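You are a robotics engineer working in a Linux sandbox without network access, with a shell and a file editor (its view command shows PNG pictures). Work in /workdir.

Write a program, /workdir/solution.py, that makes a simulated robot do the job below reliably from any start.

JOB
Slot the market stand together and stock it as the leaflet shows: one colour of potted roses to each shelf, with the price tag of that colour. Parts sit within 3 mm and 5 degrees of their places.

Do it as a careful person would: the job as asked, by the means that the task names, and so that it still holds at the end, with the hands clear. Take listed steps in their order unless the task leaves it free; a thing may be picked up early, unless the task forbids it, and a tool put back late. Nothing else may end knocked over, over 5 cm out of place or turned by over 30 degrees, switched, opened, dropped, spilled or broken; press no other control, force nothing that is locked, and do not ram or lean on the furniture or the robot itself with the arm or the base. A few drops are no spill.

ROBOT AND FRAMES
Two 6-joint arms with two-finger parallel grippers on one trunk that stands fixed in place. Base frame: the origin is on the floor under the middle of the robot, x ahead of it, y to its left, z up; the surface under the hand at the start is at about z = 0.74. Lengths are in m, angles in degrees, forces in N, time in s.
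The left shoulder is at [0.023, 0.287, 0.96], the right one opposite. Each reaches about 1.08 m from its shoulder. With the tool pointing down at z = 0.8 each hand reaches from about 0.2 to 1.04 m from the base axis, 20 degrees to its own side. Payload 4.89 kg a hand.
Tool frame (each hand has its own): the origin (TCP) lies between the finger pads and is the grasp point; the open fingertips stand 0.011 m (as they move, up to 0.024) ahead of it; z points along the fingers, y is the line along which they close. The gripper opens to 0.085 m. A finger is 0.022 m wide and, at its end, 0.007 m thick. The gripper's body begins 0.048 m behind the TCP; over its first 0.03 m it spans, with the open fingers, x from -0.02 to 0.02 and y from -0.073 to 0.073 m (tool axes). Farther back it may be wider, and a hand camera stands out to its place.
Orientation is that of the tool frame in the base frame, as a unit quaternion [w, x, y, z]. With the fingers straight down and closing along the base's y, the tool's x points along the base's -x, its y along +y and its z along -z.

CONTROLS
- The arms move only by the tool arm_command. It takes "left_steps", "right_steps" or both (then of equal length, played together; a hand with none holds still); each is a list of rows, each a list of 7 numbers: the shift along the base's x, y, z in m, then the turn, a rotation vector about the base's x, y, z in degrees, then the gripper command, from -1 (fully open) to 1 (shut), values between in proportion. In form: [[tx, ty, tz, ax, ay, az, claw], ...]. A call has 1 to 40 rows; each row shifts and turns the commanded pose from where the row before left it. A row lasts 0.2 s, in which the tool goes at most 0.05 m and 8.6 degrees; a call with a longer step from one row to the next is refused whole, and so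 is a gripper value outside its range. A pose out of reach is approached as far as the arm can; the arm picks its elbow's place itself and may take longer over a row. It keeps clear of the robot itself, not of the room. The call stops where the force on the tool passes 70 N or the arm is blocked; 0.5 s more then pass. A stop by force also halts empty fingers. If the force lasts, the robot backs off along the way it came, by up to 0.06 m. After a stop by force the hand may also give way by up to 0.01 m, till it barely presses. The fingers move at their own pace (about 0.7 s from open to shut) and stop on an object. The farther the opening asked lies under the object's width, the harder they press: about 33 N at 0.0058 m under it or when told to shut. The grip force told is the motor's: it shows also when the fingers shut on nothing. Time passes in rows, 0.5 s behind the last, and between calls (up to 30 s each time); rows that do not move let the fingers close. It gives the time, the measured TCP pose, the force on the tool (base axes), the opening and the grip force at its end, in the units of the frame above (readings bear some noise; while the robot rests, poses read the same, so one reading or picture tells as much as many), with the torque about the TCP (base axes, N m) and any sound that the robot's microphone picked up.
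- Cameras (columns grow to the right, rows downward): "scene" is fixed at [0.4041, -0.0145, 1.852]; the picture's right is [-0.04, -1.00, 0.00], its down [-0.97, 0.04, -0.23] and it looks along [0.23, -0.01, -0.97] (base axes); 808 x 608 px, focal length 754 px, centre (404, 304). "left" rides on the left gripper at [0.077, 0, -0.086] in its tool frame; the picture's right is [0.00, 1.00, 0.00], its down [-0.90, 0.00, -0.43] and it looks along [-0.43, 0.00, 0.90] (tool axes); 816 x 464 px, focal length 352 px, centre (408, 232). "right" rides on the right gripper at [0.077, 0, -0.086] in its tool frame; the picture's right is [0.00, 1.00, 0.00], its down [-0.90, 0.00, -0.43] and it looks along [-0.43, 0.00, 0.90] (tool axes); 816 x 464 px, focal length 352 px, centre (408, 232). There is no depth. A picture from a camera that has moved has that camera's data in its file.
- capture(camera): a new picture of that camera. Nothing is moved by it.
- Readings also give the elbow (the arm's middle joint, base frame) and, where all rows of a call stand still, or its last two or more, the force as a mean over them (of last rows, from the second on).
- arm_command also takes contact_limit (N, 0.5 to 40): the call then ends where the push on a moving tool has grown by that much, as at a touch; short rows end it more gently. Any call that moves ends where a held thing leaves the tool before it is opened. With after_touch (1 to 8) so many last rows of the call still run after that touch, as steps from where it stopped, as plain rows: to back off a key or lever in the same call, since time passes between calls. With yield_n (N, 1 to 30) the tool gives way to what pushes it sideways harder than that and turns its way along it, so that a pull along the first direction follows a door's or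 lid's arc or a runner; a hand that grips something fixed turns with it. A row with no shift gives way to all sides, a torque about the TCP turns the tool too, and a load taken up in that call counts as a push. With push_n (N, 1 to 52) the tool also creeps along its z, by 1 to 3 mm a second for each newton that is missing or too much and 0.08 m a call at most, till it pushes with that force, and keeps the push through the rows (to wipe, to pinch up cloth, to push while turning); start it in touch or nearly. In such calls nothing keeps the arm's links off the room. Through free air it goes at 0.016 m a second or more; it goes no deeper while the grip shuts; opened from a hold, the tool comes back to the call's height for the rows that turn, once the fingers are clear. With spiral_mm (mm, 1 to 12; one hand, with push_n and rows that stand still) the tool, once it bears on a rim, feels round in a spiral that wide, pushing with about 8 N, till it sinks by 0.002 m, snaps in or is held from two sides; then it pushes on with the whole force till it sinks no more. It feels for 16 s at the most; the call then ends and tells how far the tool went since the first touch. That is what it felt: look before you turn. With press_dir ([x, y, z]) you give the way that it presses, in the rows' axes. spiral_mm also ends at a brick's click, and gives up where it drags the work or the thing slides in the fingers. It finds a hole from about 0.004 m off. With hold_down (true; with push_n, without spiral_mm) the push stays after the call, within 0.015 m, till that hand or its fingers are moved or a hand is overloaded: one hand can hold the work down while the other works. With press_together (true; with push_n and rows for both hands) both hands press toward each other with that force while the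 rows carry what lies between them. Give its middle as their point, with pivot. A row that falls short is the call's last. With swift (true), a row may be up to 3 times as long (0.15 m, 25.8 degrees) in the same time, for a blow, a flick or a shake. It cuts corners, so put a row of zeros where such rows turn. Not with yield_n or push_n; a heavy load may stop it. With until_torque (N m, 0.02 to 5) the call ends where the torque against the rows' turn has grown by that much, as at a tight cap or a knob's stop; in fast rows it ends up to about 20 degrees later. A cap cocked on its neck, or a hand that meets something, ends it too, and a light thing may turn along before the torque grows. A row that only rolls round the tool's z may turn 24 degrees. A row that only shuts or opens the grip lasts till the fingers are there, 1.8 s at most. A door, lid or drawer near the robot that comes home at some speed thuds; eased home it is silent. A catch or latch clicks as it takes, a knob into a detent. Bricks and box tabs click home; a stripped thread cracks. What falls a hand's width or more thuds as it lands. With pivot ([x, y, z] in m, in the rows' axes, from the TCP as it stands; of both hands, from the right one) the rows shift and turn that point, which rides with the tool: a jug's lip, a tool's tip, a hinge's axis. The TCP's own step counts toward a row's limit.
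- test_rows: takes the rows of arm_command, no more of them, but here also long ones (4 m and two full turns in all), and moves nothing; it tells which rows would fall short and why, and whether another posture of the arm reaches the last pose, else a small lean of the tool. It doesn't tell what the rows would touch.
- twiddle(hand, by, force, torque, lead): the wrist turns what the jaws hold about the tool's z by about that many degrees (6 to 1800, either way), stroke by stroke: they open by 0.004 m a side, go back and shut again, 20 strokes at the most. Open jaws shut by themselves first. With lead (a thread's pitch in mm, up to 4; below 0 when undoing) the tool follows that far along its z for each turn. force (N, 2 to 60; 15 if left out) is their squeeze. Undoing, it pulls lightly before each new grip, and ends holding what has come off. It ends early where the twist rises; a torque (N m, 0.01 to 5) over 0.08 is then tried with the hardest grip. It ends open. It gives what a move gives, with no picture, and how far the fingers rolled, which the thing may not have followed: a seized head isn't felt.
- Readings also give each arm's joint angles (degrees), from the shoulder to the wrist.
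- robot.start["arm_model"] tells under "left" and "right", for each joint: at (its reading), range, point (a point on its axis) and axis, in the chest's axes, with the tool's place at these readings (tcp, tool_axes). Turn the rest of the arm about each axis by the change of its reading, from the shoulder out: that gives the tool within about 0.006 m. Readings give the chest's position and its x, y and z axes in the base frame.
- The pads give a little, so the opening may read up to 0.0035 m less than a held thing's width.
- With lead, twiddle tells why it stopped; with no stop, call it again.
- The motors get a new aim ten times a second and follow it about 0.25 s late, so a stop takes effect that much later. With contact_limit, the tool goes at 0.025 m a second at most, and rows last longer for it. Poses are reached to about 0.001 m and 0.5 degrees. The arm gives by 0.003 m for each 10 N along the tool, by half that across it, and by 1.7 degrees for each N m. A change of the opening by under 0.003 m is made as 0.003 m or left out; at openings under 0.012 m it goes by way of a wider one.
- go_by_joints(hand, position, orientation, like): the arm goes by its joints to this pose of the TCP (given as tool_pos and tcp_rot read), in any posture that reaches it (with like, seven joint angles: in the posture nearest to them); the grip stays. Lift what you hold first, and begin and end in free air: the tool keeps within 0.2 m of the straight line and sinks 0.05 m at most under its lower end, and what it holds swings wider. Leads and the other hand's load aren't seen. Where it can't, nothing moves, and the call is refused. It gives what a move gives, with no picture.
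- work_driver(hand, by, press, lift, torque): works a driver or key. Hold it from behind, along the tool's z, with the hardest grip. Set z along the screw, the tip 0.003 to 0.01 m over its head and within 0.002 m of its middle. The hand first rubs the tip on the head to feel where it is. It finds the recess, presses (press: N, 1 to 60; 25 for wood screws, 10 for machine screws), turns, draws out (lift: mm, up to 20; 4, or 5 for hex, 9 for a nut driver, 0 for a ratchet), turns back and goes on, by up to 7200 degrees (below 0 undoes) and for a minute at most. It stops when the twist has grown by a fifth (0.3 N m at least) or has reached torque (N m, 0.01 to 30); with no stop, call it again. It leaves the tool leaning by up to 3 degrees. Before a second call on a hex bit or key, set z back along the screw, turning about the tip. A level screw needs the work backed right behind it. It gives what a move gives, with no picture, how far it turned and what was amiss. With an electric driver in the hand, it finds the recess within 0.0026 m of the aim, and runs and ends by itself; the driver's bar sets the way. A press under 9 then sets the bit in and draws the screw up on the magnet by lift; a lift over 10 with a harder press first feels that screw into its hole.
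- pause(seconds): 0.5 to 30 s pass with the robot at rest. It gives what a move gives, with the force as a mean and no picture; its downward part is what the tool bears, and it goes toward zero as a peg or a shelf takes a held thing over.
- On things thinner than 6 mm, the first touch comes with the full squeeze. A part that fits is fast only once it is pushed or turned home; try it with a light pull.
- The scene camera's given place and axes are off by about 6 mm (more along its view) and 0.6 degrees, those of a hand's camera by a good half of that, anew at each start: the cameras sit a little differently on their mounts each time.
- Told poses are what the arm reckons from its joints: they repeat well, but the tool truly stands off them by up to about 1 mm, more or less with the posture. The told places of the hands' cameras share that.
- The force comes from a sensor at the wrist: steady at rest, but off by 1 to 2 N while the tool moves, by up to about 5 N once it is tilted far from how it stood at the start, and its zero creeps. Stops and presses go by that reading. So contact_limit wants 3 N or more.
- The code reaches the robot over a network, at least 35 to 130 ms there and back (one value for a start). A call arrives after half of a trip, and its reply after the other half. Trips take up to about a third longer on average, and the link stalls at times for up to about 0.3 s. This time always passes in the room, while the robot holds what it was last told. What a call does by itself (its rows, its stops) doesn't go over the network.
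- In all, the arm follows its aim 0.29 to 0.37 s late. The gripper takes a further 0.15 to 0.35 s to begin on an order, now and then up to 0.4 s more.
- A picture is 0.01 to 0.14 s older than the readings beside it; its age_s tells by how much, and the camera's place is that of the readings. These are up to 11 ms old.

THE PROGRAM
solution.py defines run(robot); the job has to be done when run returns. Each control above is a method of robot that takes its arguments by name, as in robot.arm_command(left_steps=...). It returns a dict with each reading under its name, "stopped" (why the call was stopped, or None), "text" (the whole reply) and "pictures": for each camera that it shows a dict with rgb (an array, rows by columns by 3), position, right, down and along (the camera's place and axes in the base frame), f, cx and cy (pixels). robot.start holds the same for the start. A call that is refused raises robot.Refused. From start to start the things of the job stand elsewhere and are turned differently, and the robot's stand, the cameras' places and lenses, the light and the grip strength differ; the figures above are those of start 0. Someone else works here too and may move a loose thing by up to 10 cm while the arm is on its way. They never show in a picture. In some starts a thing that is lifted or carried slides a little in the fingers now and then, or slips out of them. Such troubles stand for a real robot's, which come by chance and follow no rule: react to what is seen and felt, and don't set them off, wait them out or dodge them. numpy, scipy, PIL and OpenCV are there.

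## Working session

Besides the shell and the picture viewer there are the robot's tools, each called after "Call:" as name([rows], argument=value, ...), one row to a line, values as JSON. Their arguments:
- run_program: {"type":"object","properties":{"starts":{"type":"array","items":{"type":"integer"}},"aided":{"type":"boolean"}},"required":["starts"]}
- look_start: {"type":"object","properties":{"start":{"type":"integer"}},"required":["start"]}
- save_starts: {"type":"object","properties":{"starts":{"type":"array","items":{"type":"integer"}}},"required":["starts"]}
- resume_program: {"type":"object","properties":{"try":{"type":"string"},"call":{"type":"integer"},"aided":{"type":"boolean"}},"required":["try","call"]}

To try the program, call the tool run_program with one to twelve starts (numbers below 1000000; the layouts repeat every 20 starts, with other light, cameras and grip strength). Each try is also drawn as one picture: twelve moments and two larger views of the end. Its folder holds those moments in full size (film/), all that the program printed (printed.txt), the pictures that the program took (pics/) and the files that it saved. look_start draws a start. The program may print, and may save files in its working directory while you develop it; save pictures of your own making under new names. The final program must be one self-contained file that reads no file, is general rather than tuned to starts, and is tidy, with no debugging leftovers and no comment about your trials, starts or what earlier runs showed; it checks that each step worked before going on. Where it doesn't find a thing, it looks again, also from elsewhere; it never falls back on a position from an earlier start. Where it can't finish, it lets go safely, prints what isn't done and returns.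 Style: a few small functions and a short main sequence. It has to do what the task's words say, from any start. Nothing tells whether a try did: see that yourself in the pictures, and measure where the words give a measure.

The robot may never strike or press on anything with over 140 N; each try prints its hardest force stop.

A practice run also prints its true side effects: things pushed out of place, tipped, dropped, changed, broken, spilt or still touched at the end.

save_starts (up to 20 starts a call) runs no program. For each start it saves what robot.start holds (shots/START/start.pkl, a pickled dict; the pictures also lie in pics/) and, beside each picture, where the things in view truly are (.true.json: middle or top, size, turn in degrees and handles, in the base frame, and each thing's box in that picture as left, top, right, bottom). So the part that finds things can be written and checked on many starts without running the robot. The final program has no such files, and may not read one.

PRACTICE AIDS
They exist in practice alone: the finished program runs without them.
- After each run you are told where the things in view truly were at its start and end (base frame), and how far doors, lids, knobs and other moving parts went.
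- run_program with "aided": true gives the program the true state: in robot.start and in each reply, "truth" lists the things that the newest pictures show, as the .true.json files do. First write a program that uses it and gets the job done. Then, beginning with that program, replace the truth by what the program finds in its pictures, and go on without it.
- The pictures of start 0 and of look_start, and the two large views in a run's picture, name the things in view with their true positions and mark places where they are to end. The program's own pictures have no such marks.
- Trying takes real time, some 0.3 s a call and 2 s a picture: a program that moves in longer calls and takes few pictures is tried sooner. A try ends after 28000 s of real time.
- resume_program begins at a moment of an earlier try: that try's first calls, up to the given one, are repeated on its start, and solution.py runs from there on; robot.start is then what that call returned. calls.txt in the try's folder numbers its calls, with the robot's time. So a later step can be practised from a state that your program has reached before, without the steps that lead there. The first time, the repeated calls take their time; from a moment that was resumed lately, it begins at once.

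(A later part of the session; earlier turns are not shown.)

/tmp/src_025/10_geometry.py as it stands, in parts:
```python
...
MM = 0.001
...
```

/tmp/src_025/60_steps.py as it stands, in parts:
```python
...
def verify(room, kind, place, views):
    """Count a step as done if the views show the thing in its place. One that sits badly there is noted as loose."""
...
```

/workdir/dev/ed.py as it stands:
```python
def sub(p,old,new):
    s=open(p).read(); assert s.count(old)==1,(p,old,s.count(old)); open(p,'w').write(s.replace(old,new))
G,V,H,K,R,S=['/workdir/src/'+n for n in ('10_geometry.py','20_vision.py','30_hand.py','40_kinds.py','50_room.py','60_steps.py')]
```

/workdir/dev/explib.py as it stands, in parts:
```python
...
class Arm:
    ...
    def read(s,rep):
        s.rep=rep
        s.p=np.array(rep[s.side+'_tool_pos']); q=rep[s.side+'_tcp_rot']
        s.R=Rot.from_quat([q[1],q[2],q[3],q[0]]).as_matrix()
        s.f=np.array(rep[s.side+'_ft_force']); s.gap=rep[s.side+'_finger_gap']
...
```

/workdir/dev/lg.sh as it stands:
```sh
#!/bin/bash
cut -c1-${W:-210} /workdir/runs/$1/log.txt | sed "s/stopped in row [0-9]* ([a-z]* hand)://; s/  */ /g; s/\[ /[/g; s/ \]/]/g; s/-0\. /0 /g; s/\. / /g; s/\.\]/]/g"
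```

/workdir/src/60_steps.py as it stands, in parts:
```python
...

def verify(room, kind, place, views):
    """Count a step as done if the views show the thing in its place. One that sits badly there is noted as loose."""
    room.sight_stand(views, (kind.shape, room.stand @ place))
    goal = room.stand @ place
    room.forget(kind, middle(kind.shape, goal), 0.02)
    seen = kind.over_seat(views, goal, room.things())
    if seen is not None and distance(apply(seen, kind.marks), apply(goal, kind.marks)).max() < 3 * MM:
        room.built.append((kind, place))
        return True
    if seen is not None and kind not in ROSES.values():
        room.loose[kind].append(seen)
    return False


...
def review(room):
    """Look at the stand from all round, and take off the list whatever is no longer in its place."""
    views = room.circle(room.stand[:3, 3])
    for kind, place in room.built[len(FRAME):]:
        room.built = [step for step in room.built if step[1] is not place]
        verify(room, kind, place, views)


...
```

```bash
cd /workdir; cat > /tmp/e6.py <<'E'
exec(open('/workdir/dev/ed.py').read())
sub(S,"def verify(room, kind, place, views):","def verify(room, kind, place, views, within=3 * MM):")
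sub(S,".max() < 3 * MM:\n        room.built",".max() < within:\n        room.built")
sub(S,'''    """Look at the stand from all round, and take off the list whatever is no longer in its place."""''','''    """Look at the stand from all round, farther off, and take off the list whatever is no longer in its place."""''')
sub(S,'''is not place]
        verify(room, kind, place, views)''','''is not place]
        verify(room, kind, place, views, within=5 * MM)''')
E
python3 /tmp/e6.py; f(){ W=170 dev/lg.sh $1 | awk -F'[][ ]' -v a=$2 -v b=$3 '$2>=a && $2<=b' | grep -av "capture" | sed 's/gap [0-9.]*//; s/\(e \[[-0-9.]* [-0-9.]* [-0-9.]*\)[^]]*\]/\1]/' | cut -c1-110; }; f 025_start108 148 163; echo; f 025_start108 214 262 | grep -av "in_hand red tag \[-\?0\(.[0-2]\)\? "
```

```text
[148 322] r 1 [774.9 -165 800.5] F [1.1 0.2 0]  
[150 328] in_hand purple tag [-0.8 -0.1 -0.6 0 0.1 -0.1]
[150 328] stand 1 q0.83 [0 -0.31 0.05]
[151 331] r 9 CL5 e [0 0.2 14] F [0 0 0.6]  
[152 332] r 6 CL4 e [-0.1 0.1 10.8] F [-0.1 0 0.8]  TOUCH
[153 332] in_hand purple tag [0.8 0 -0.7 0 1.3 -0]
[154 334] r 6 e [0.1 0.6 10.7] F [-0.2 1.1 4.9]  
[155 334] in_hand purple tag [1.4 0 -0.9 0 3 -0.2]
[156 337] r 6 e [1.1 0.1 10.5] F [-0.6 0.5 3]  
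[157 337] in_hand purple tag [2.5 -0.1 -1.6 0 5.7 -0.1]
[157 337] TROUBLE in insert it has shifted in the fingers None
[159 340] in_hand purple tag [2.9 -0.1 -1.8 0 6.6 -0.1]
[159 340] stand 1 q0.83 [-0.01 0.14 -0.04]
[160 342] r 9 CL5 e [0.3 0.6 14.6] F [0.1 0.9 1]  
[161 344] r 2 CL5 e [-0.6 -0.5 13.3] F [0.3 0.4 0.7]  
[162 345] r 2 CL5 e [0.3 0.4 14.7] F [-0.7 0.6 -0.1]  
[163 347] r 5 CL4 e [0.3 0.4 5.9] F [-1 1.9 1.2]  

[214 441] r 2 CL5 e [-0.5 -0.5 14] F [0.2 0.6 -0.1]  
[215 442] r 2 CL5 e [0.4 -0.3 13.8] F [0.8 0.4 -0.4]  
[216 444] r 5 CL4 e [0.6 0 10.5] F [0.3 0.4 0]  TOUCH
[217 444] in_hand red tag [0.7 0 -0.5 0 1.2 0.1]
[218 446] r 6 e [0.6 0.4 10.4] F [0.2 1.8 2.4]  
[219 446] in_hand red tag [0.7 0 -0.5 0 1.5 0.2]
[220 448] r 6 e [1.1 0.4 10.2] F [0.7 1.6 3]  
[221 448] in_hand red tag [1.2 0 -0.6 0 2.7 0.1]
[222 450] r 6 e [1 1.2 9.9] F [0.2 0.3 3.2]  
[223 450] in_hand red tag [1.4 0 -0.7 0 3.5 0.1]
[224 453] r 6 e [-0.6 1.1 10.1] F [0.2 0.9 3.6]  
[225 453] in_hand red tag [1.7 0 -0.7 0 4.4 0.2]
[226 455] r 6 e [-0.8 0.3 10] F [0.1 0.7 3.5]  
[227 455] in_hand red tag [2.2 0 -1 0 5.7 0.1]
[227 455] TROUBLE in insert it has shifted in the fingers None
[229 457] in_hand red tag [2.4 0 -1 0 6.3 0.1]
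[229 457] stand 1 q0.74 [0.15 -0.32 -0.01]
[230 460] r 9 CL5 e [0.4 -0.1 14.2] F [0 -0.2 0.6]  
[231 462] r 5 CL4 e [0.5 0.3 6.8] F [-0.1 1 0.3]  
[232 462] inserted red tag calls 3 [0.5 0.3 6.8 0.2 0.1 0] early 6.2
[233 464] r 1 [785.1 46.9 871] F [-0.2 0.2 0.3]  
[236 467] stand 1 q0.74 [-0.31 0.07 -0.01]
[236 467] over_seat red tag [0.3 0.1 1.2 0.3 0 -0] miss 1.3
[236 467] ===== red rose [-21 -12 50]
[236 467] plan 0.8 right at [699 -222 758 0] grasp [0 0 34 0 0 90] tool [699 -222 792 0 0 90]
[238 470] confirm red rose [0.2 1]
[239 474] r 15 CL5 [698.8 -221 792.5] F [0.5 0.9 0.3]  
[240 476] r 1 [698.8 -221 792.6] F [0.5 0.9 0.4]  
[242 480] stand 1 q0.77 [0.03 0.17 0.01]
[243 483] r 9 CL5 e [0.1 -0.3 21.4] F [0 0.2 0.4]  
[244 486] r 8 CL4 e [0.2 -0.4 7.7] F [0.3 0.8 1.9]  TOUCH
[244 486] inserted red rose calls 2 [0.2 -0.4 7.7 0.2 -0.1 0.2] early 6.9
[245 487] r 1 [685.9 49.4 850.3] F [0.3 0.5 1.1]  
[248 490] stand 1 q0.76 [0.21 0.11 0.01]
[248 490] over_seat red rose [0.3 0.2 0] miss 0.4
[248 490] ===== red rose [-74 -12 50]
[248 490] plan 0.8 right at [579 -301 758 0] grasp [0 0 34 0 0 90] tool [579 -301 792 0 0 90]
[250 494] confirm red rose [-0.6 1]
[251 498] r 15 CL5 [578 -300.6 793] F [0.4 0 0.8]  
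[252 499] r 1 [578 -300.6 793.2] F [0.7 0 0.3]  
[254 504] stand 1 q0.76 [0.02 0 0]
[255 507] r 9 CL5 e [0.2 0.2 22.7] F [0.4 -0.6 1]  
[256 509] r 8 CL4 e [0.1 -0.8 7.3] F [0 0.8 0.1]  
[256 509] inserted red rose calls 2 [0.1 -0.8 7.3 0.1 0.1 0.3] early 6.3
[257 510] r 1 [633.1 48.9 850.3] F [0 0.3 0.3]  
[260 514] stand 1 q0.77 [-0.01 -0.28 -0.01]
[260 514] over_seat red rose [0.5 0.4 0] miss 0.7
[260 514] ===== yellow rose [32 -62 14]
[260 514] plan 0.0 right at [800 -363 758 0] grasp [0 0 34 0 0 90] tool [800 -363 792 0 0 90]
[262 518] confirm yellow rose [-0.2 1.6]
```

```bash
cd /workdir; f(){ W=170 dev/lg.sh $1 | awk -F'[][ ]' -v a=$2 -v b=$3 '$2>=a && $2<=b' | grep -av "capture" | sed 's/gap [0-9.]*//; s/\(e \[[-0-9.]* [-0-9.]* [-0-9.]*\)[^]]*\]/\1]/' | cut -c1-110; }; f 025_start103 63 97; echo; f 025_start103 114 142
```

```text
[64 129] stand 1 q0.91 [-0.1 -0.07 0]
[64 129] over_seat side [0.1 0 0.2] miss 0.8
[64 129] ===== shelf [0 -62 26]
[64 129] plan 0.5 left at [724 254 770 2] grasp [0 0 13 0 0 0] tool [724 254 783 0 0 2]
[67 136] confirm shelf q0.81 [0.3 0 0 0 0 -0]
[68 139] l 15 CL5 [725.1 253.5 784] F [-0.5 0.6 0.3]  
[69 141] l 1 [725.1 253.5 784.1] F [-0.2 0.4 0.3]  
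[71 146] in_hand shelf [0.2 0.1 -0.9 0.1 0.2 0.3]
[71 146] stand 1 q0.82 [-0.15 0.55 0.03]
[72 153] l 28 CL5 e [0.8 0 12.6] F [-1.3 0.5 0.3]  
[73 154] l 2 CL5 e [0 0.3 11.4] F [-0.3 0.7 -0.2]  
[74 155] l 7 CL4 e [0.1 0.3 5.5] F [-0.8 0.5 0.4]  TOUCH
[75 157] l 6 e [0.1 -0.6 5.5] F [-1.4 1.2 4.4]  
[76 159] l 6 e [0.6 -0.1 5.4] F [-3.6 0.4 4.1]  
[77 161] l 6 e [0.4 0.7 5.4] F [-1.6 1.2 2.6]  
[78 163] l 6 e [-0.4 0.6 5.3] F [0.6 -0.2 5]  
[79 165] l 6 e [-1.1 -0.2 5.2] F [1.2 1.1 3.4]  
[80 167] l 6 e [-1.1 -1.2 5.2] F [-1.4 2 3.9]  
[81 168] l 6 e [-0.3 -1.7 5.2] F [-1.7 1.6 3.8]  
[82 170] l 6 e [1.4 -0.7 5] F [-4.4 1.5 5.3]  
[83 172] l 6 e [1.1 0.5 5.1] F [-2.6 -0.3 3.6]  
[84 174] l 6 e [0.3 1.8 4.9] F [0.1 -0.1 3.2]  
[85 176] l 6 e [-1.5 0.8 4.6] F [-0.9 -0.3 3.5]  
[86 178] l 6 e [-2 0.7 4.6] F [1.8 0.4 2.8]  
[87 180] l 6 e [-2.4 -1.2 4.5] F [-1.3 1.5 3]  
[88 181] l 6 e [-1.4 -1.9 4.5] F [-2.4 4.2 3.2]  
[89 183] l 6 e [-0.7 -2.8 4.6] F [-3.1 2.3 2.9]  
[90 185] l 6 e [1 -2.1 4.4] F [-3.8 -0.3 1.3]  
[90 185] TROUBLE in insert it does not go in None
[92 187] in_hand shelf [0.2 0 3 -0.1 -0.1 -0.2]
[92 187] stand 1 q0.79 [0.56 0.09 0.52]
[93 193] l 27 CL5 e [-0.3 -0.2 11.9] F [-0.9 0.5 -0.8]  
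[94 195] l 7 CL4 e [-0.1 0.3 1.2] F [0 0.6 1]  TOUCH
[94 195] inserted shelf calls 2 [-0.1 0.3 1.2 0.1 -0.3 -0.1] early 0.0
[95 197] l 1 [698.5 -79 801.4] F [-0.3 0.2 0.2]  

[114 238] l 15 CL5 [721.2 326.5 782.8] F [-0.7 0.6 -0.1]  
[115 240] l 1 [721.2 326.6 782.9] F [-0.8 0.3 0.1]  
[117 245] in_hand shelf [-0.1 0.1 -0.8 -0.1 -0.1 -0.1]
[117 245] stand 1 q0.83 [-0.1 -0.12 0.02]
[118 251] l 27 CL5 e [-0.7 -0.1 12.8] F [-0.4 0.5 -0.2]  
[119 252] l 2 CL5 e [0.1 -0.1 12] F [-0.6 0.3 -0.1]  
[120 254] l 7 CL4 e [0.7 -0.4 5.1] F [-0.9 0.8 0.2]  TOUCH
[121 256] l 6 e [0.1 0.7 5.2] F [-0.4 0 3.1]  
[122 258] l 6 e [0.6 0.3 5.1] F [-0.9 0.9 3.2]  
[123 260] l 6 e [0.5 1 5.2] F [-1.8 -0.1 3.2]  
[124 261] l 6 e [-0.8 1.7 5.2] F [1.8 0.4 3.8]  
[125 263] l 6 e [-1 0.7 5.1] F [2 1.1 4.4]  
[126 265] l 6 e [-0.9 -0.7 5] F [0.4 0.8 2.7]  
[127 267] l 6 e [-0.1 -0.7 5.2] F [-0.6 0.3 2.5]  
[128 269] l 6 e [0.5 0.2 5.3] F [-4.9 -0.7 3.6]  
[129 271] l 6 e [0.7 1.5 5.5] F [-3.4 -0.5 2.5]  
[130 272] l 6 e [-0.3 2.2 5.1] F [-2.9 0 1.6]  
[131 274] l 6 e [-1.2 2.7 5.1] F [-0.7 0.3 2.5]  
[132 276] l 6 e [-1.9 1.8 5.1] F [1.3 0.3 2.5]  
[133 278] l 6 e [-2.2 -0.7 4.9] F [1.7 1.5 1.9]  
[134 280] l 6 e [-1.8 -1.8 4.8] F [0 0.8 3.1]  
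[135 282] l 6 e [-0.6 -2.4 4.9] F [-3 0.3 1.5]  
[136 284] l 6 e [0.2 -1.5 5.2] F [-4.5 0.1 4]  
[136 284] TROUBLE in insert it does not go in None
[138 286] in_hand shelf [-0.1 -0.1 3.9 0.4 -0.4 -0.2]
[138 286] stand 1 q0.84 [0.02 -1.63 -0.19]
[139 292] l 27 CL5 e [0.3 0.3 12.7] F [-0.3 0.6 0.1]  
[140 294] l 7 CL4 e [0.3 0.5 1.1] F [-1.7 0.6 3.7]  
[140 294] inserted shelf calls 2 [0.3 0.5 1.1 -0.1 -0.2 -0.1] early 0.0
[141 296] l 1 [795.9 -63.5 871.3] F [-0.6 0.4 0]  
```

```bash
cd /workdir; wc -l src/*.py; cat dev/build.sh
```

```text
  233 src/10_geometry.py
  327 src/20_vision.py
  185 src/30_hand.py
  282 src/40_kinds.py
  214 src/50_room.py
  342 src/60_steps.py
 1583 total
#!/bin/bash
# build.sh [extra files]: solution.py = src/*.py + extras
cd /workdir; cat src/*.py "$@" > solution.py; python3 -c "import ast;ast.parse(open('solution.py').read())"
```

```bash
cd /workdir; cat src/10_geometry.py src/20_vision.py
```

```text
import contextlib
import itertools
from collections import namedtuple

import cv2
import numpy as np
from scipy.spatial import cKDTree
from scipy.spatial.transform import Rotation

MM = 0.001
TABLE = 0.74
TRAY = TABLE + 0.018


# ---------------------------------------------------------------- poses

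def shift(x=0.0, y=0.0, z=0.0):
    T = np.eye(4)
    T[:3, 3] = x, y, z
    return T


def turn(axis, degrees):
    T = np.eye(4)
    T[:3, :3] = Rotation.from_euler(axis, degrees, degrees=True).as_matrix()
    return T


def at(x=0.0, y=0.0, z=0.0, spin=0.0):
    """The pose at a point given in mm, turned about z."""
    return shift(x * MM, y * MM, z * MM) @ turn('z', spin)


def nudge(six):
    """The pose for a shift (m) and a rotation vector (degrees)."""
    T = shift(*six[:3])
    T[:3, :3] = Rotation.from_rotvec(six[3:], degrees=True).as_matrix()
    return T


def as_six(T):
    return np.r_[T[:3, 3], Rotation.from_matrix(T[:3, :3]).as_rotvec(degrees=True)]


def step_to(a, b):
    """The shift and the turn, in the base's axes, that take pose a to pose b."""
    return np.r_[b[:3, 3] - a[:3, 3], as_six(b @ inv(a))[3:]]


def stepped(T, step):
    return shift(*T[:3, 3]) @ nudge(step) @ shift(*-T[:3, 3]) @ T


def raised(T, height):
    return shift(z=height) @ T


def at_height(T, z):
    return raised(T, z - T[2, 3])


def apply(T, points):
    return np.asarray(points, float) @ T[:3, :3].T + T[:3, 3]


def middle(shape, T):
    return apply(T, (shape.points.min(0) + shape.points.max(0)) / 2)


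def resting(shape, T, z):
    """The pose, turned as T is, in which a shape rests at this height with its middle over the origin."""
    return shift(*-middle(shape, T)[:2], z - apply(T, shape.points)[:, 2].min()) @ T


def overlap(shape, T, other, pose):
    """Whether a shape shares so much of its edges with another that both must be one thing."""
    return np.mean(cKDTree(apply(pose, other.points)).query(apply(T, shape.points))[0] < 5 * MM) > 0.35


def distance(a, b):
    return np.linalg.norm(np.subtract(a, b), axis=-1)


def unit(v):
    return v / np.maximum(np.linalg.norm(v, axis=-1, keepdims=True), 1e-12)


inv = np.linalg.inv
SAME, DOWN = np.eye(4), turn('y', 180)


# ---------------------------------------------------------------- shapes of the kit (mm)

def box(u0, u1, v0, v1):
    return [(u0, v0), (u1, v0), (u1, v1), (u0, v1)]


def slot(u, v, du, dv):
    return box(u - du / 2, u + du / 2, v - dv / 2, v + dv / 2)[::-1]


def disc(u, v, radius, count=28):
    return [(u + radius * np.cos(a), v + radius * np.sin(a)) for a in np.arange(count) * 2 * np.pi / count]


def rounded(du, dv, radius):
    corners = [(1, 1), (-1, 1), (-1, -1), (1, -1)]
    return [(su * (du / 2 - radius) + radius * np.cos(a), sv * (dv / 2 - radius) + radius * np.sin(a))
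            for k, (su, sv) in enumerate(corners) for a in np.linspace(k, k + 1, 5) * np.pi / 2]


class Plate:
    """A part cut from sheet: an outline and holes in the sheet's (u, v), between two depths w.

    `axes` names the part's axes that u, v and w run along. Cut edges are dark and faces are light;
    `pale` tells which stretches of the outline are light as well. `labels` lie on both faces and count as dark.
    """

    def __init__(self, rings, depths, axes='xyz', pale=lambda u, v: False, labels=(), pitch=2.5):
        rings = [np.array(ring, float) * MM for ring in rings]
        self.depths = np.array(depths, float) * MM
        self.basis = np.eye(3)[['xyz'.index(a) for a in axes]]
        self.starts = np.vstack(rings)
        self.ends = np.vstack([np.roll(ring, -1, 0) for ring in rings])
        rows = [row for ring in rings for row in self._edge_samples(ring, pale, pitch * MM)]
        rows += [(point, tangent, face, face, inward, -inward, (True, False)) for label in labels
                 for point, tangent, face, _, inward, _, _ in self._edge_samples(np.array(label) * MM, pale, pitch * MM)
                 if face[2]]
        vectors = np.array([row[:6] for row in rows]) @ self.basis
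        self.points, self.tangents = vectors[:, 0], vectors[:, 1]
        self.normals, self.inwards = vectors[:, 2:4], vectors[:, 4:6]
        self.light = np.array([row[6] for row in rows])

    def _edge_samples(self, ring, pale, pitch):
        """Points on the edges, each with its tangent and the normal, inward way and tone of its two faces."""
        w = np.array([0.0, 0.0, 1.0])
        corners = np.c_[ring, np.zeros(len(ring))]
        for a, b, c in zip(corners, np.roll(corners, -1, 0), np.roll(corners, -2, 0)):
            t, t2, length = unit(b - a), unit(c - b), np.linalg.norm(b - a)
            out, tone = np.cross(t, w), pale(*(a + b)[:2] / 2 / MM)
            count = int(np.clip(length / pitch, 1, 8 + length / (4 * pitch)))
            for s, (depth, up) in itertools.product((np.arange(count) + 1) / (count + 1), zip(self.depths, (-1, 1))):
                yield a + s * (b - a) + depth * w, t, up * w, out, -out, -up * w, (True, tone)
            if t @ t2 < 0.5:
                for s in (0.35, 0.5, 0.65):
                    depth = self.depths @ (s, 1 - s)
                    yield b + depth * w, w, out, np.cross(t2, w), -t, t2, (tone, pale(*(b + c)[:2] / 2 / MM))

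    def hides(self, eye, points):
        """Which points the part hides from the eye; all in the part's frame."""
        eye, points = self.basis @ eye, points @ self.basis.T
        ray = points - eye
        reach = 1 - 0.6 * MM / np.linalg.norm(ray, axis=1)
        span = (self.depths - eye[2]) / np.where(np.abs(ray[:, 2:]) < 1e-9, 1e-9, ray[:, 2:])
        near, far = np.maximum(span.min(1), 0), np.minimum(span.max(1), reach)
        covered = np.zeros(len(points), bool)
        through = near < far
        p = (eye[:2] + ray[:, :2] * near[:, None])[through, None]
        d = (ray[:, :2] * (far - near)[:, None])[through, None]
        a, e = self.starts - p, self.ends - self.starts
        det = d[..., 0] * e[:, 1] - d[..., 1] * e[:, 0] + 1e-18
        along_ray = (a[..., 0] * e[:, 1] - a[..., 1] * e[:, 0]) / det
        along_edge = (a[..., 0] * d[..., 1] - a[..., 1] * d[..., 0]) / det
        met = (along_edge >= 0) & (along_edge < 1) & (along_ray > 0)
        covered[through] = (met.sum(1) % 2 == 1) | (met & (along_ray < 1)).any(1)
        return covered


class Group:
    """Several parts, each with its pose, taken as one rigid shape."""

    def __init__(self, parts):
        self.parts = parts
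        self.points = np.vstack([apply(T, shape.points) for shape, T in parts])
        self.tangents, self.normals, self.inwards = (
            np.vstack([getattr(shape, name) @ T[:3, :3].T for shape, T in parts])
            for name in ('tangents', 'normals', 'inwards'))
        self.light = np.vstack([shape.light for shape, _ in parts])

    def hides(self, eye, points):
        return hidden(self.parts, eye, points)


def hidden(things, eye, points):
    """Which points any of the things, each a shape with its pose, hides from the eye."""
    covered = np.zeros(len(points), bool)
    for shape, T in things:
        covered[~covered] = shape.hides(apply(inv(T), eye), apply(inv(T), points[~covered]))
    return covered


SIDE_X = 110
FOOT_SLOT_Y = (-50, 50)
STEP_Y, STEP_Z = (-62, -12, 38), (26, 62, 98)
POST_Y, POST_Z = 76, 170
HOLE_X, TAG_X = (-74, -21, 32), 78


def side_outline():
    ring = [(-87, 0)]
    for y in FOOT_SLOT_Y:
        ring += [(y - 15, 0), (y - 15, -12), (y + 15, -12), (y + 15, 0)]
    ring += [(89, 0), (89, POST_Z), (POST_Y + 3.1, POST_Z), (POST_Y + 3.1, POST_Z - 14), (POST_Y - 3.1, POST_Z - 14),
             (POST_Y - 3.1, POST_Z), (63, POST_Z)]
    for y, z in zip(STEP_Y[::-1], STEP_Z[::-1]):
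        ring += [(y + 25, z), (y + 10, z), (y + 10, z + 6.5), (y - 10, z + 6.5), (y - 10, z), (y - 25, z)]
    return ring


def sign_top(x):
    return 36 + 12 * np.sqrt(1 - (x / 126) ** 2)


def sign_outline():
    ring = [(-126, 0)]
    for x in (-SIDE_X, SIDE_X):
        ring += [(x - 3.2, 0), (x - 3.2, 10), (x + 3.2, 10), (x + 3.2, 0)]
    return ring + [(126, 0)] + [(x, sign_top(x)) for x in np.linspace(126, -126, 29)]


def on_side_tab(u, v):
    return v < -1 or any(abs(u - y) < 11 and v > z + 1 for y, z in zip(STEP_Y, STEP_Z))


FOOT = Plate([rounded(256, 196, 8)] + [slot(x, y, 6.2, 30.2) for x in (-SIDE_X, SIDE_X) for y in FOOT_SLOT_Y], (-18, 0))
SIDE = Plate([side_outline()], (-3, 3), 'yzx', on_side_tab)
SHELF = Plate([rounded(252, 45, 4), slot(-SIDE_X, 0, 6.5, 20.5), slot(SIDE_X, 0, 6.5, 20.5), slot(TAG_X, 0, 20.3, 3.3)]
              + [disc(x, 0, 13.9)[::-1] for x in HOLE_X], (0, 6))
SIGN = Plate([sign_outline()], (-3, 3), 'xzy')
TAG = Plate([box(-18, 18, 0, 28)], (-1.5, 1.5), 'xzy', lambda u, v: True, [slot(0, 15, 25.9, 16.3)], pitch=1.5)
ROSE = Group([(Plate([disc(0, 0, radius, 16)], heights), SAME)
              for radius, heights in ((12, (0, 10)), (16, (18, 26)), (14.5, (35, 45)), (6, (45, 48)))])
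ROSE_HEAD = 36 * MM


# ---------------------------------------------------------------- the gripper's shape

CAMERA_MOUNT = at(77, 0, -86) @ turn('y', -25.53) @ turn('z', 90)
BODY_BOXES = np.array([[(-20, 20), (-73, 73), (-80, -48)], [(-42, 42), (-42, 42), (-190, -75)],
                       [(-56, 97), (-24, 24), (-120, -78)], [(-46, 46), (-46, 46), (-290, -190)]]) * MM


def finger_reach(gap):
    """How far the fingertips stand ahead of the grasp point at this opening."""
    return np.sqrt(57.15 ** 2 - (gap / MM / 2 - 4.9) ** 2) * MM - 0.0328


def finger_boxes(gap):
    """Boxes round both fingers at this opening, in the tool's frame: (box, axis, low or high)."""
    tip, half = finger_reach(gap) / MM, gap / MM / 2
    one = np.array([[(-11, 11), (half, half + 7), (tip - 6, tip)],
                    [(-11, 11), (half, half + 13), (tip - 39, tip - 6)],
                    [(-15, 15), (half, half + 30), (tip - 59, tip - 39)],
                    [(-20, 20), (0.6 * half, min(half + 45, 73)), (-62, tip - 59)]])
    other = one.copy()
    other[:, 1] = -one[:, 1, ::-1]
    return np.vstack([one, other]) * MM


def gripper_boxes(gap, filled=False):
    """Boxes round the whole gripper; if `filled`, also round the room between the fingertips."""
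    fingers = finger_boxes(gap)
    if filled:
        fingers[0, 1, 0] = -gap / 2
    return np.vstack([fingers, BODY_BOXES])


def lowest(boxes, T, way=(0, 0, 1)):
    """For each box at this pose of the tool, the least coordinate that it has along a direction."""
    return way @ T[:3, 3] + (boxes * (way @ T[:3, :3])[:, None]).min(2).sum(1)


# ---------------------------------------------------------------- pictures

TINTS = {'red': lambda r, g, b: r - np.maximum(g, b),
         'yellow': lambda r, g, b: np.minimum(r, g) - b,
         'purple': lambda r, g, b: b - g}


class View:
    """A picture with its camera. `lens` is that camera's mounting error, shared by all its pictures.

    For a hand's camera, the tool's place and opening are given: the tool's reading then fixes the camera's place.
    """

    def __init__(self, picture, lens=np.zeros(6), tcp=None, gap=None):
        self.rgb = np.asarray(picture['rgb'], np.uint8)
        self.told = shift(*picture['position'])
        axes = np.column_stack([picture['right'], picture['down'], picture['along']])
        self.told[:3, :3] = Rotation.from_matrix(axes).as_matrix()
        self.f, self.centre = picture['f'], np.array([picture['cx'], picture['cy']]) - 0.5
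        self.lens, self.tones, self.found = lens, {}, {}
        self.free = np.zeros(self.rgb.shape[:2], np.uint8)
        self.free[2:-6, 2:-2] = 1
        if tcp is not None:
            self.tool = self.told @ inv(CAMERA_MOUNT)
            self.tool[:3, 3] = tcp
            self.told = self.tool @ CAMERA_MOUNT
            for block in finger_boxes(gap) + (-0.7 * MM, 0.7 * MM):
                pixels = self.project(apply(self.tool, list(itertools.product(*block))))
                cv2.fillConvexPoly(self.free, cv2.convexHull(pixels.round().astype(np.int32)), 0)

    @property
    def pose(self):
        return self.told @ nudge(self.lens)

    @property
    def eye(self):
        return self.pose[:3, 3]

    def tone(self, colour):
        """An image in which things of this colour are bright; about 0 to 1."""
        if colour not in self.tones:
            raw = self.rgb.astype(np.float32)
            rgb = cv2.GaussianBlur(raw, (0, 0), 0.8)
            if colour in TINTS:
                image = TINTS[colour](*rgb.transpose(2, 0, 1)) / (rgb.max(2) + 8)
            elif colour == 'white':
                rgb *= (0.84, 0.91, 1)  # the pots' white is a warm one, and the trays' grey a cool one
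                image = (rgb.min(2) / 255) ** 2.2 * (rgb.min(2) / (rgb.max(2) + 1)) ** 2
            else:
                image = cv2.GaussianBlur(((raw[..., 1:] / 255) ** 2.2).mean(2), (0, 0), 0.7)
            self.tones[colour] = image
        return self.tones[colour]

    def project(self, points, pose=None):
        local = apply(inv(self.pose if pose is None else pose), points)
        return self.centre + self.f * local[..., :2] / np.maximum(local[..., 2:], 1e-3)

    def rays(self, pixels):
        flat = (np.asarray(pixels, float) - self.centre) / self.f
        return unit(np.concatenate([flat, np.ones_like(flat[..., :1])], -1) @ self.pose[:3, :3].T)

    def steepness(self, points):
        return unit(self.eye - points)[..., 2]

    def sample(self, colour, pixels):
        """The tone at these pixels; nan outside the picture and on the fingers."""
        grid = np.clip(pixels, -9, 9999).astype(np.float32).reshape(len(pixels), -1, 2)
        values = cv2.remap(self.tone(colour), grid, None, cv2.INTER_LINEAR)
        values[cv2.remap(self.free, grid, None, cv2.INTER_NEAREST) == 0] = np.nan
        return values.reshape(pixels.shape[:-1])


def contrast(inside, outside, colour):
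    return inside - outside if colour in TINTS else (inside - outside) / (inside + outside + 0.03)


def best_views(views, points, count=4):
    """The views that show most of these points from near and from above."""
    def merit(view):
        shown = ~np.isnan(view.sample('wood', view.project(points)))
        return np.mean(shown * view.steepness(points) / distance(view.eye, points))
    return sorted(views, key=merit)[-count:]


# ---------------------------------------------------------------- fitting a shape's edges to pictures

def visible_edges(view, shape, T, colour, others):
    """The shape's edge points in sight, their normals in the picture and the sign of the contrast due there."""
    eye = apply(inv(T), view.eye)
    facing = np.einsum('nfk,nk->nf', shape.normals, unit(eye - shape.points)) > 0.02
    keep = facing.any(1) & ~(facing.all(1) & (shape.light[:, 0] == shape.light[:, 1]))
    keep[keep] = ~hidden([(shape, T), *others], view.eye, apply(T, shape.points[keep]))
    index = np.flatnonzero(keep)
    face = np.where(facing[index, 0], 0, 1)
    points = shape.points[index]
    pixels = view.project(apply(T, points))
    along = unit(view.project(apply(T, points + MM * shape.tangents[index])) - pixels)
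    inward = view.project(apply(T, points + MM * shape.inwards[index, face])) - pixels
    across = along[:, ::-1] * (1, -1)
    across *= np.where((across * inward).sum(1) < 0, -1, 1)[:, None]
    sign = np.where(shape.light[index, face], 1, -1)
    if colour not in TINTS:
        shaded = shape.normals[index, face] @ T[2, :3] < 0.7
        sign[shaded & (sign > 0) & ~facing[index].all(1)] = 0
    return points, pixels, across, sign


def match_edges(view, shape, T, colour, others, reach):
    """For each edge point in sight, the best edge within `reach` pixels across it, and that edge's strength.

    From close by, a coloured thing's edges are taken by brightness, since those of its tint shift with the background.
    """
    points, pixels, across, sign = visible_edges(view, shape, T, colour, others)
    if not len(points):
        return points, pixels, across, np.zeros(0)
    due = np.ones(len(points), bool)
    if colour in TINTS and reach <= 2:
        outer, inner = (view.sample(colour, pixels + way * across) for way in (-1.5, 1.5))
        due, colour, sign = sign * (inner - outer) > 0.02, 'wood', 0 * sign
    steps = np.arange(-reach - 1, reach + 1.25, 0.5)
    lines = pixels[:, None, None] + steps[:, None, None] * across[:, None, None] \
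        + np.array([-1.0, 0, 1])[:, None] * (across[:, ::-1] * (1, -1))[:, None, None]
    profile = view.sample(colour, lines).mean(2)
    seen = ~np.isnan(profile).any(1)
    points, pixels, across, sign, due, profile = (a[seen] for a in (points, pixels, across, sign, due, profile))
    slope = profile[:, 2:] - profile[:, :-2]
    if colour not in TINTS:
        slope /= 2 * profile.mean(1, keepdims=True) + 0.03
    strength = np.where(sign[:, None] == 0, np.abs(slope), sign[:, None] * slope)
    steps = steps[1:-1]
    peak = (strength[:, 1:-1] >= strength[:, :-2]) & (strength[:, 1:-1] > strength[:, 2:])
    best = 1 + (peak * strength[:, 1:-1] * np.exp(-0.7 * (steps[1:-1] / reach) ** 2)).argmax(1)
    rows = np.arange(len(best))
    before, top, after = (strength[rows, best + k] for k in (-1, 0, 1))
    offset = steps[best] + 0.25 * np.clip((after - before) / np.maximum(2 * top - before - after, 1e-6), -1, 1)
    return points, pixels + offset[:, None] * across, across, np.where(peak[rows, best - 1] & due, top, 0)


def solve(residuals, x, spread, weight, tolerance, rounds=3):
    """Robust least squares from x on; `spread` tells how far each unknown is expected to lie from zero."""
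    x, free = x.copy(), np.flatnonzero(spread)
    for _ in range(rounds):
        r = residuals(x)
        J = np.column_stack([(residuals(x + 1e-4 * spread * np.eye(len(x))[k]) - r) / 1e-4 for k in free])
        w = weight / (1 + (r / tolerance) ** 2) ** 2
        step = np.linalg.solve(J.T @ (J * w[:, None]) + np.eye(len(free)), -J.T @ (w * r) - x[free] / spread[free])
        x[free] += step * spread[free]
    return x


def fit(views, shape, guess, spread, colour='wood', others=(), reaches=(8, 5, 3, 2, 2), frame=None, lens_spread=(0,) * 6):
    """Refine a shape's pose on its edges. Returns the share of its edges in sight that were found, and the pose.

    `spread` gives the guess's doubt along and about the base's axes, or those of `frame` (mm, degrees).
    With `lens_spread` the camera's mounting error is refined as well.
    """
    frame = shift(*middle(shape, guess)) if frame is None else frame
    local = inv(frame) @ guess
    spread = np.r_[spread, lens_spread] * np.tile([MM, MM, MM, 1, 1, 1], 2)
    x = np.r_[np.zeros(6), views[0].lens]
    for reach in reaches:
        found = [match_edges(view, shape, frame @ nudge(x[:6]) @ local, colour, others, reach) for view in views]
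        strength = np.concatenate([f[3] for f in found])
        if len(strength) < 15:
            return 0.0, guess

        def residuals(x):
            T = frame @ nudge(x[:6]) @ local
            poses = [view.told @ nudge(x[6:]) if spread[6:].any() else view.pose for view in views]
            return np.concatenate([((view.project(apply(T, points), pose) - pixels) * across).sum(1)
                                   for view, pose, (points, pixels, across, _) in zip(views, poses, found)])

        x = solve(residuals, x, spread, np.clip(strength / 0.15, 0, 1) ** 2, 0.6 * reach)
        views[0].lens[:] = x[6:]
    return float(np.mean((np.abs(residuals(x)) < 1.0) & (strength > 0.03))), frame @ nudge(x[:6]) @ local


def surest(fits):
    return max(fits, key=lambda pair: pair[0], default=(0.0, None))


# ---------------------------------------------------------------- searching the table

def contrast_maps(views, colour, xs, ys, z):
    """Over a level grid, the mean contrast across an edge for each of 16 ways that it may face."""
    grid = np.stack([*np.meshgrid(xs, ys, indexing='ij'), np.full((len(xs), len(ys)), z)], -1)
    total, count = np.zeros((2, 8) + grid.shape[:2], np.float32)
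    for view in views:
        image = view.sample(colour, view.project(grid))
        image[view.steepness(grid) < 0.6] = np.nan
        for k in range(8):
            dx, dy = np.cos(k * np.pi / 8), np.sin(k * np.pi / 8)
            inside, outside = (cv2.warpAffine(image, np.array([[1, 0, -s * dy], [0, 1, -s * dx]]), image.shape[::-1])
                               for s in (1, -1))
            step = np.clip(contrast(inside, outside, colour) / 0.3, -1, 1)
            total[k] += np.nan_to_num(step)
            count[k] += ~np.isnan(step)
    mean = total / np.maximum(count, min(len(views), 2))
    return np.vstack([mean, -mean])


def upper_edges(shape, rest):
    """A hundred points on the edges of the faces that look up, and the way toward the lighter side at each."""
    index, face = np.nonzero(shape.normals @ rest[2, :3] > 0.85 * np.abs(rest[2, :3]).max())
    some = np.linspace(0, len(index) - 1, 100).astype(int)
    index, face = index[some], face[some]
    lighter = shape.inwards[index, face] @ rest[:3, :3].T * np.where(shape.light[index, face], 1, -1)[:, None]
    return apply(rest, shape.points[index]), np.degrees(np.arctan2(lighter[:, 1], lighter[:, 0]))


def search(views, shape, rests, area, colour='wood', count=8, cell=3 * MM):
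    """Likely poses, the best first, of a shape that rests in one of these ways, shifted over the area and turned."""
    edges = [upper_edges(shape, rest) for rest in rests]
    radius = max(np.linalg.norm(points[:, :2], axis=1).max() for points, _ in edges)
    pad = int(radius / cell) + 2
    xs, ys = (np.arange(low - pad * cell, high + pad * cell, cell) for low, high in area)
    n, m = len(xs) - 2 * pad, len(ys) - 2 * pad
    maps, peaks = {}, []
    for rest, (points, lighter) in zip(rests, edges):
        levels = np.round(points[:, 2] / cell).astype(int)
        maps.update({k: contrast_maps(views, colour, xs, ys, k * cell) for k in set(levels) - set(maps)})
        best, best_yaw = np.zeros((2, n, m), np.float32)
        for yaw in np.arange(0, 360, np.degrees(1.3 * cell / radius)):
            cells = pad + np.round(apply(turn('z', yaw), points)[:, :2] / cell).astype(int)
            score = np.zeros((n, m), np.float32)
            for (i, j), k, way in zip(cells, levels, np.round((lighter + yaw) / 22.5).astype(int) % 16):
                score += maps[k][way, i:i + n, j:j + m]
            best_yaw[score > best] = yaw
            best = np.maximum(best, score)
        for _ in range(count):
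            i, j = np.unravel_index(best.argmax(), best.shape)
            peaks.append((best[i, j], shift(xs[pad + i], ys[pad + j]) @ turn('z', best_yaw[i, j]) @ rest))
            for u, v in [(0, 0), *np.round(apply(turn('z', best_yaw[i, j]), points)[:, :2] / cell)]:
                cv2.circle(best, (int(j + v), int(i + u)), 5, 0, -1)
    return [T for _, T in sorted(peaks, key=lambda peak: -peak[0])[:count]]


def patches(view, colour, tint, least=40):
    """The patches with at least this tint that are wholly in sight: the ray to each, and its two half axes in radians."""
    if (colour, tint, least) in view.found:
        return view.found[colour, tint, least]
    mask = cv2.morphologyEx((view.tone(colour) > tint) * view.free, cv2.MORPH_CLOSE, np.ones((3, 3)))
    _, labels, stats, _ = cv2.connectedComponentsWithStats(mask)
    rim = cv2.erode(view.free, np.ones((3, 3))) == 0
    found = view.found[colour, tint, least] = []
    for k in set(np.flatnonzero(stats[:, cv2.CC_STAT_AREA] > least)) - set(labels[rim]):
        rays = view.rays(np.argwhere(labels == k)[:, ::-1])
        weights = (rays @ view.pose[:3, 2]) ** 3
        variances = np.linalg.eigvalsh(np.cov(rays.T, aweights=weights))
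        found.append((unit(weights @ rays), 2 * np.sqrt(np.abs(variances[:0:-1]))))
    return found


def meeting_point(eyes, rays):
    across = np.eye(3) - np.einsum('ni,nj->nij', rays, rays)
    return np.linalg.solve(across.sum(0), np.einsum('nij,nj->i', across, eyes))


def spots(views, colour, tint, least, most):
    """Points over the table where several views see a patch whose half axes lie between these sizes (mm)."""
    sights = [(view.eye, *patch) for view in views for patch in patches(view, colour, tint)]
    if len(sights) < 2:
        return []
    eyes, rays, sizes = map(np.array, zip(*sights))

    def witnesses(point):
        size = sizes * distance(point, eyes)[:, None] / MM
        miss = np.linalg.norm(np.cross(point - eyes, rays), axis=1)
        return set(np.flatnonzero((miss < 3.5 * MM) & (size > least).all(1) & (size < most).all(1)))

    pairs = [list(pair) for pair in itertools.combinations(range(len(rays)), 2)]
    points = [meeting_point(eyes[pair], rays[pair]) for pair in pairs if rays[pair[0]] @ rays[pair[1]] < 0.99]
    groups = [witnesses(point) for point in points if TABLE - 0.01 < point[2] < TABLE + 0.2]
    found = []
    while groups and len(best := max(groups, key=len)) > 1:
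        found.append(meeting_point(eyes[list(best)], rays[list(best)]))
        groups = [group for group in groups if not group & best]
    return found


def table_end(view, side):
    """How far out to this side the view shows the table's wood."""
    xs, ys = np.arange(0.56, 0.9, 0.02), np.arange(-0.2, 1.0, 0.005)
    grid = np.stack(np.broadcast_arrays(xs, side * ys[:, None], TABLE), -1)
    tone = view.sample('yellow', view.project(grid))
    seen = (~np.isnan(tone)).sum(1) > 2
    profile = np.nanmedian(tone[seen], axis=1)
    return ys[seen][profile > 0.7 * np.percentile(profile, 85)].max()
```

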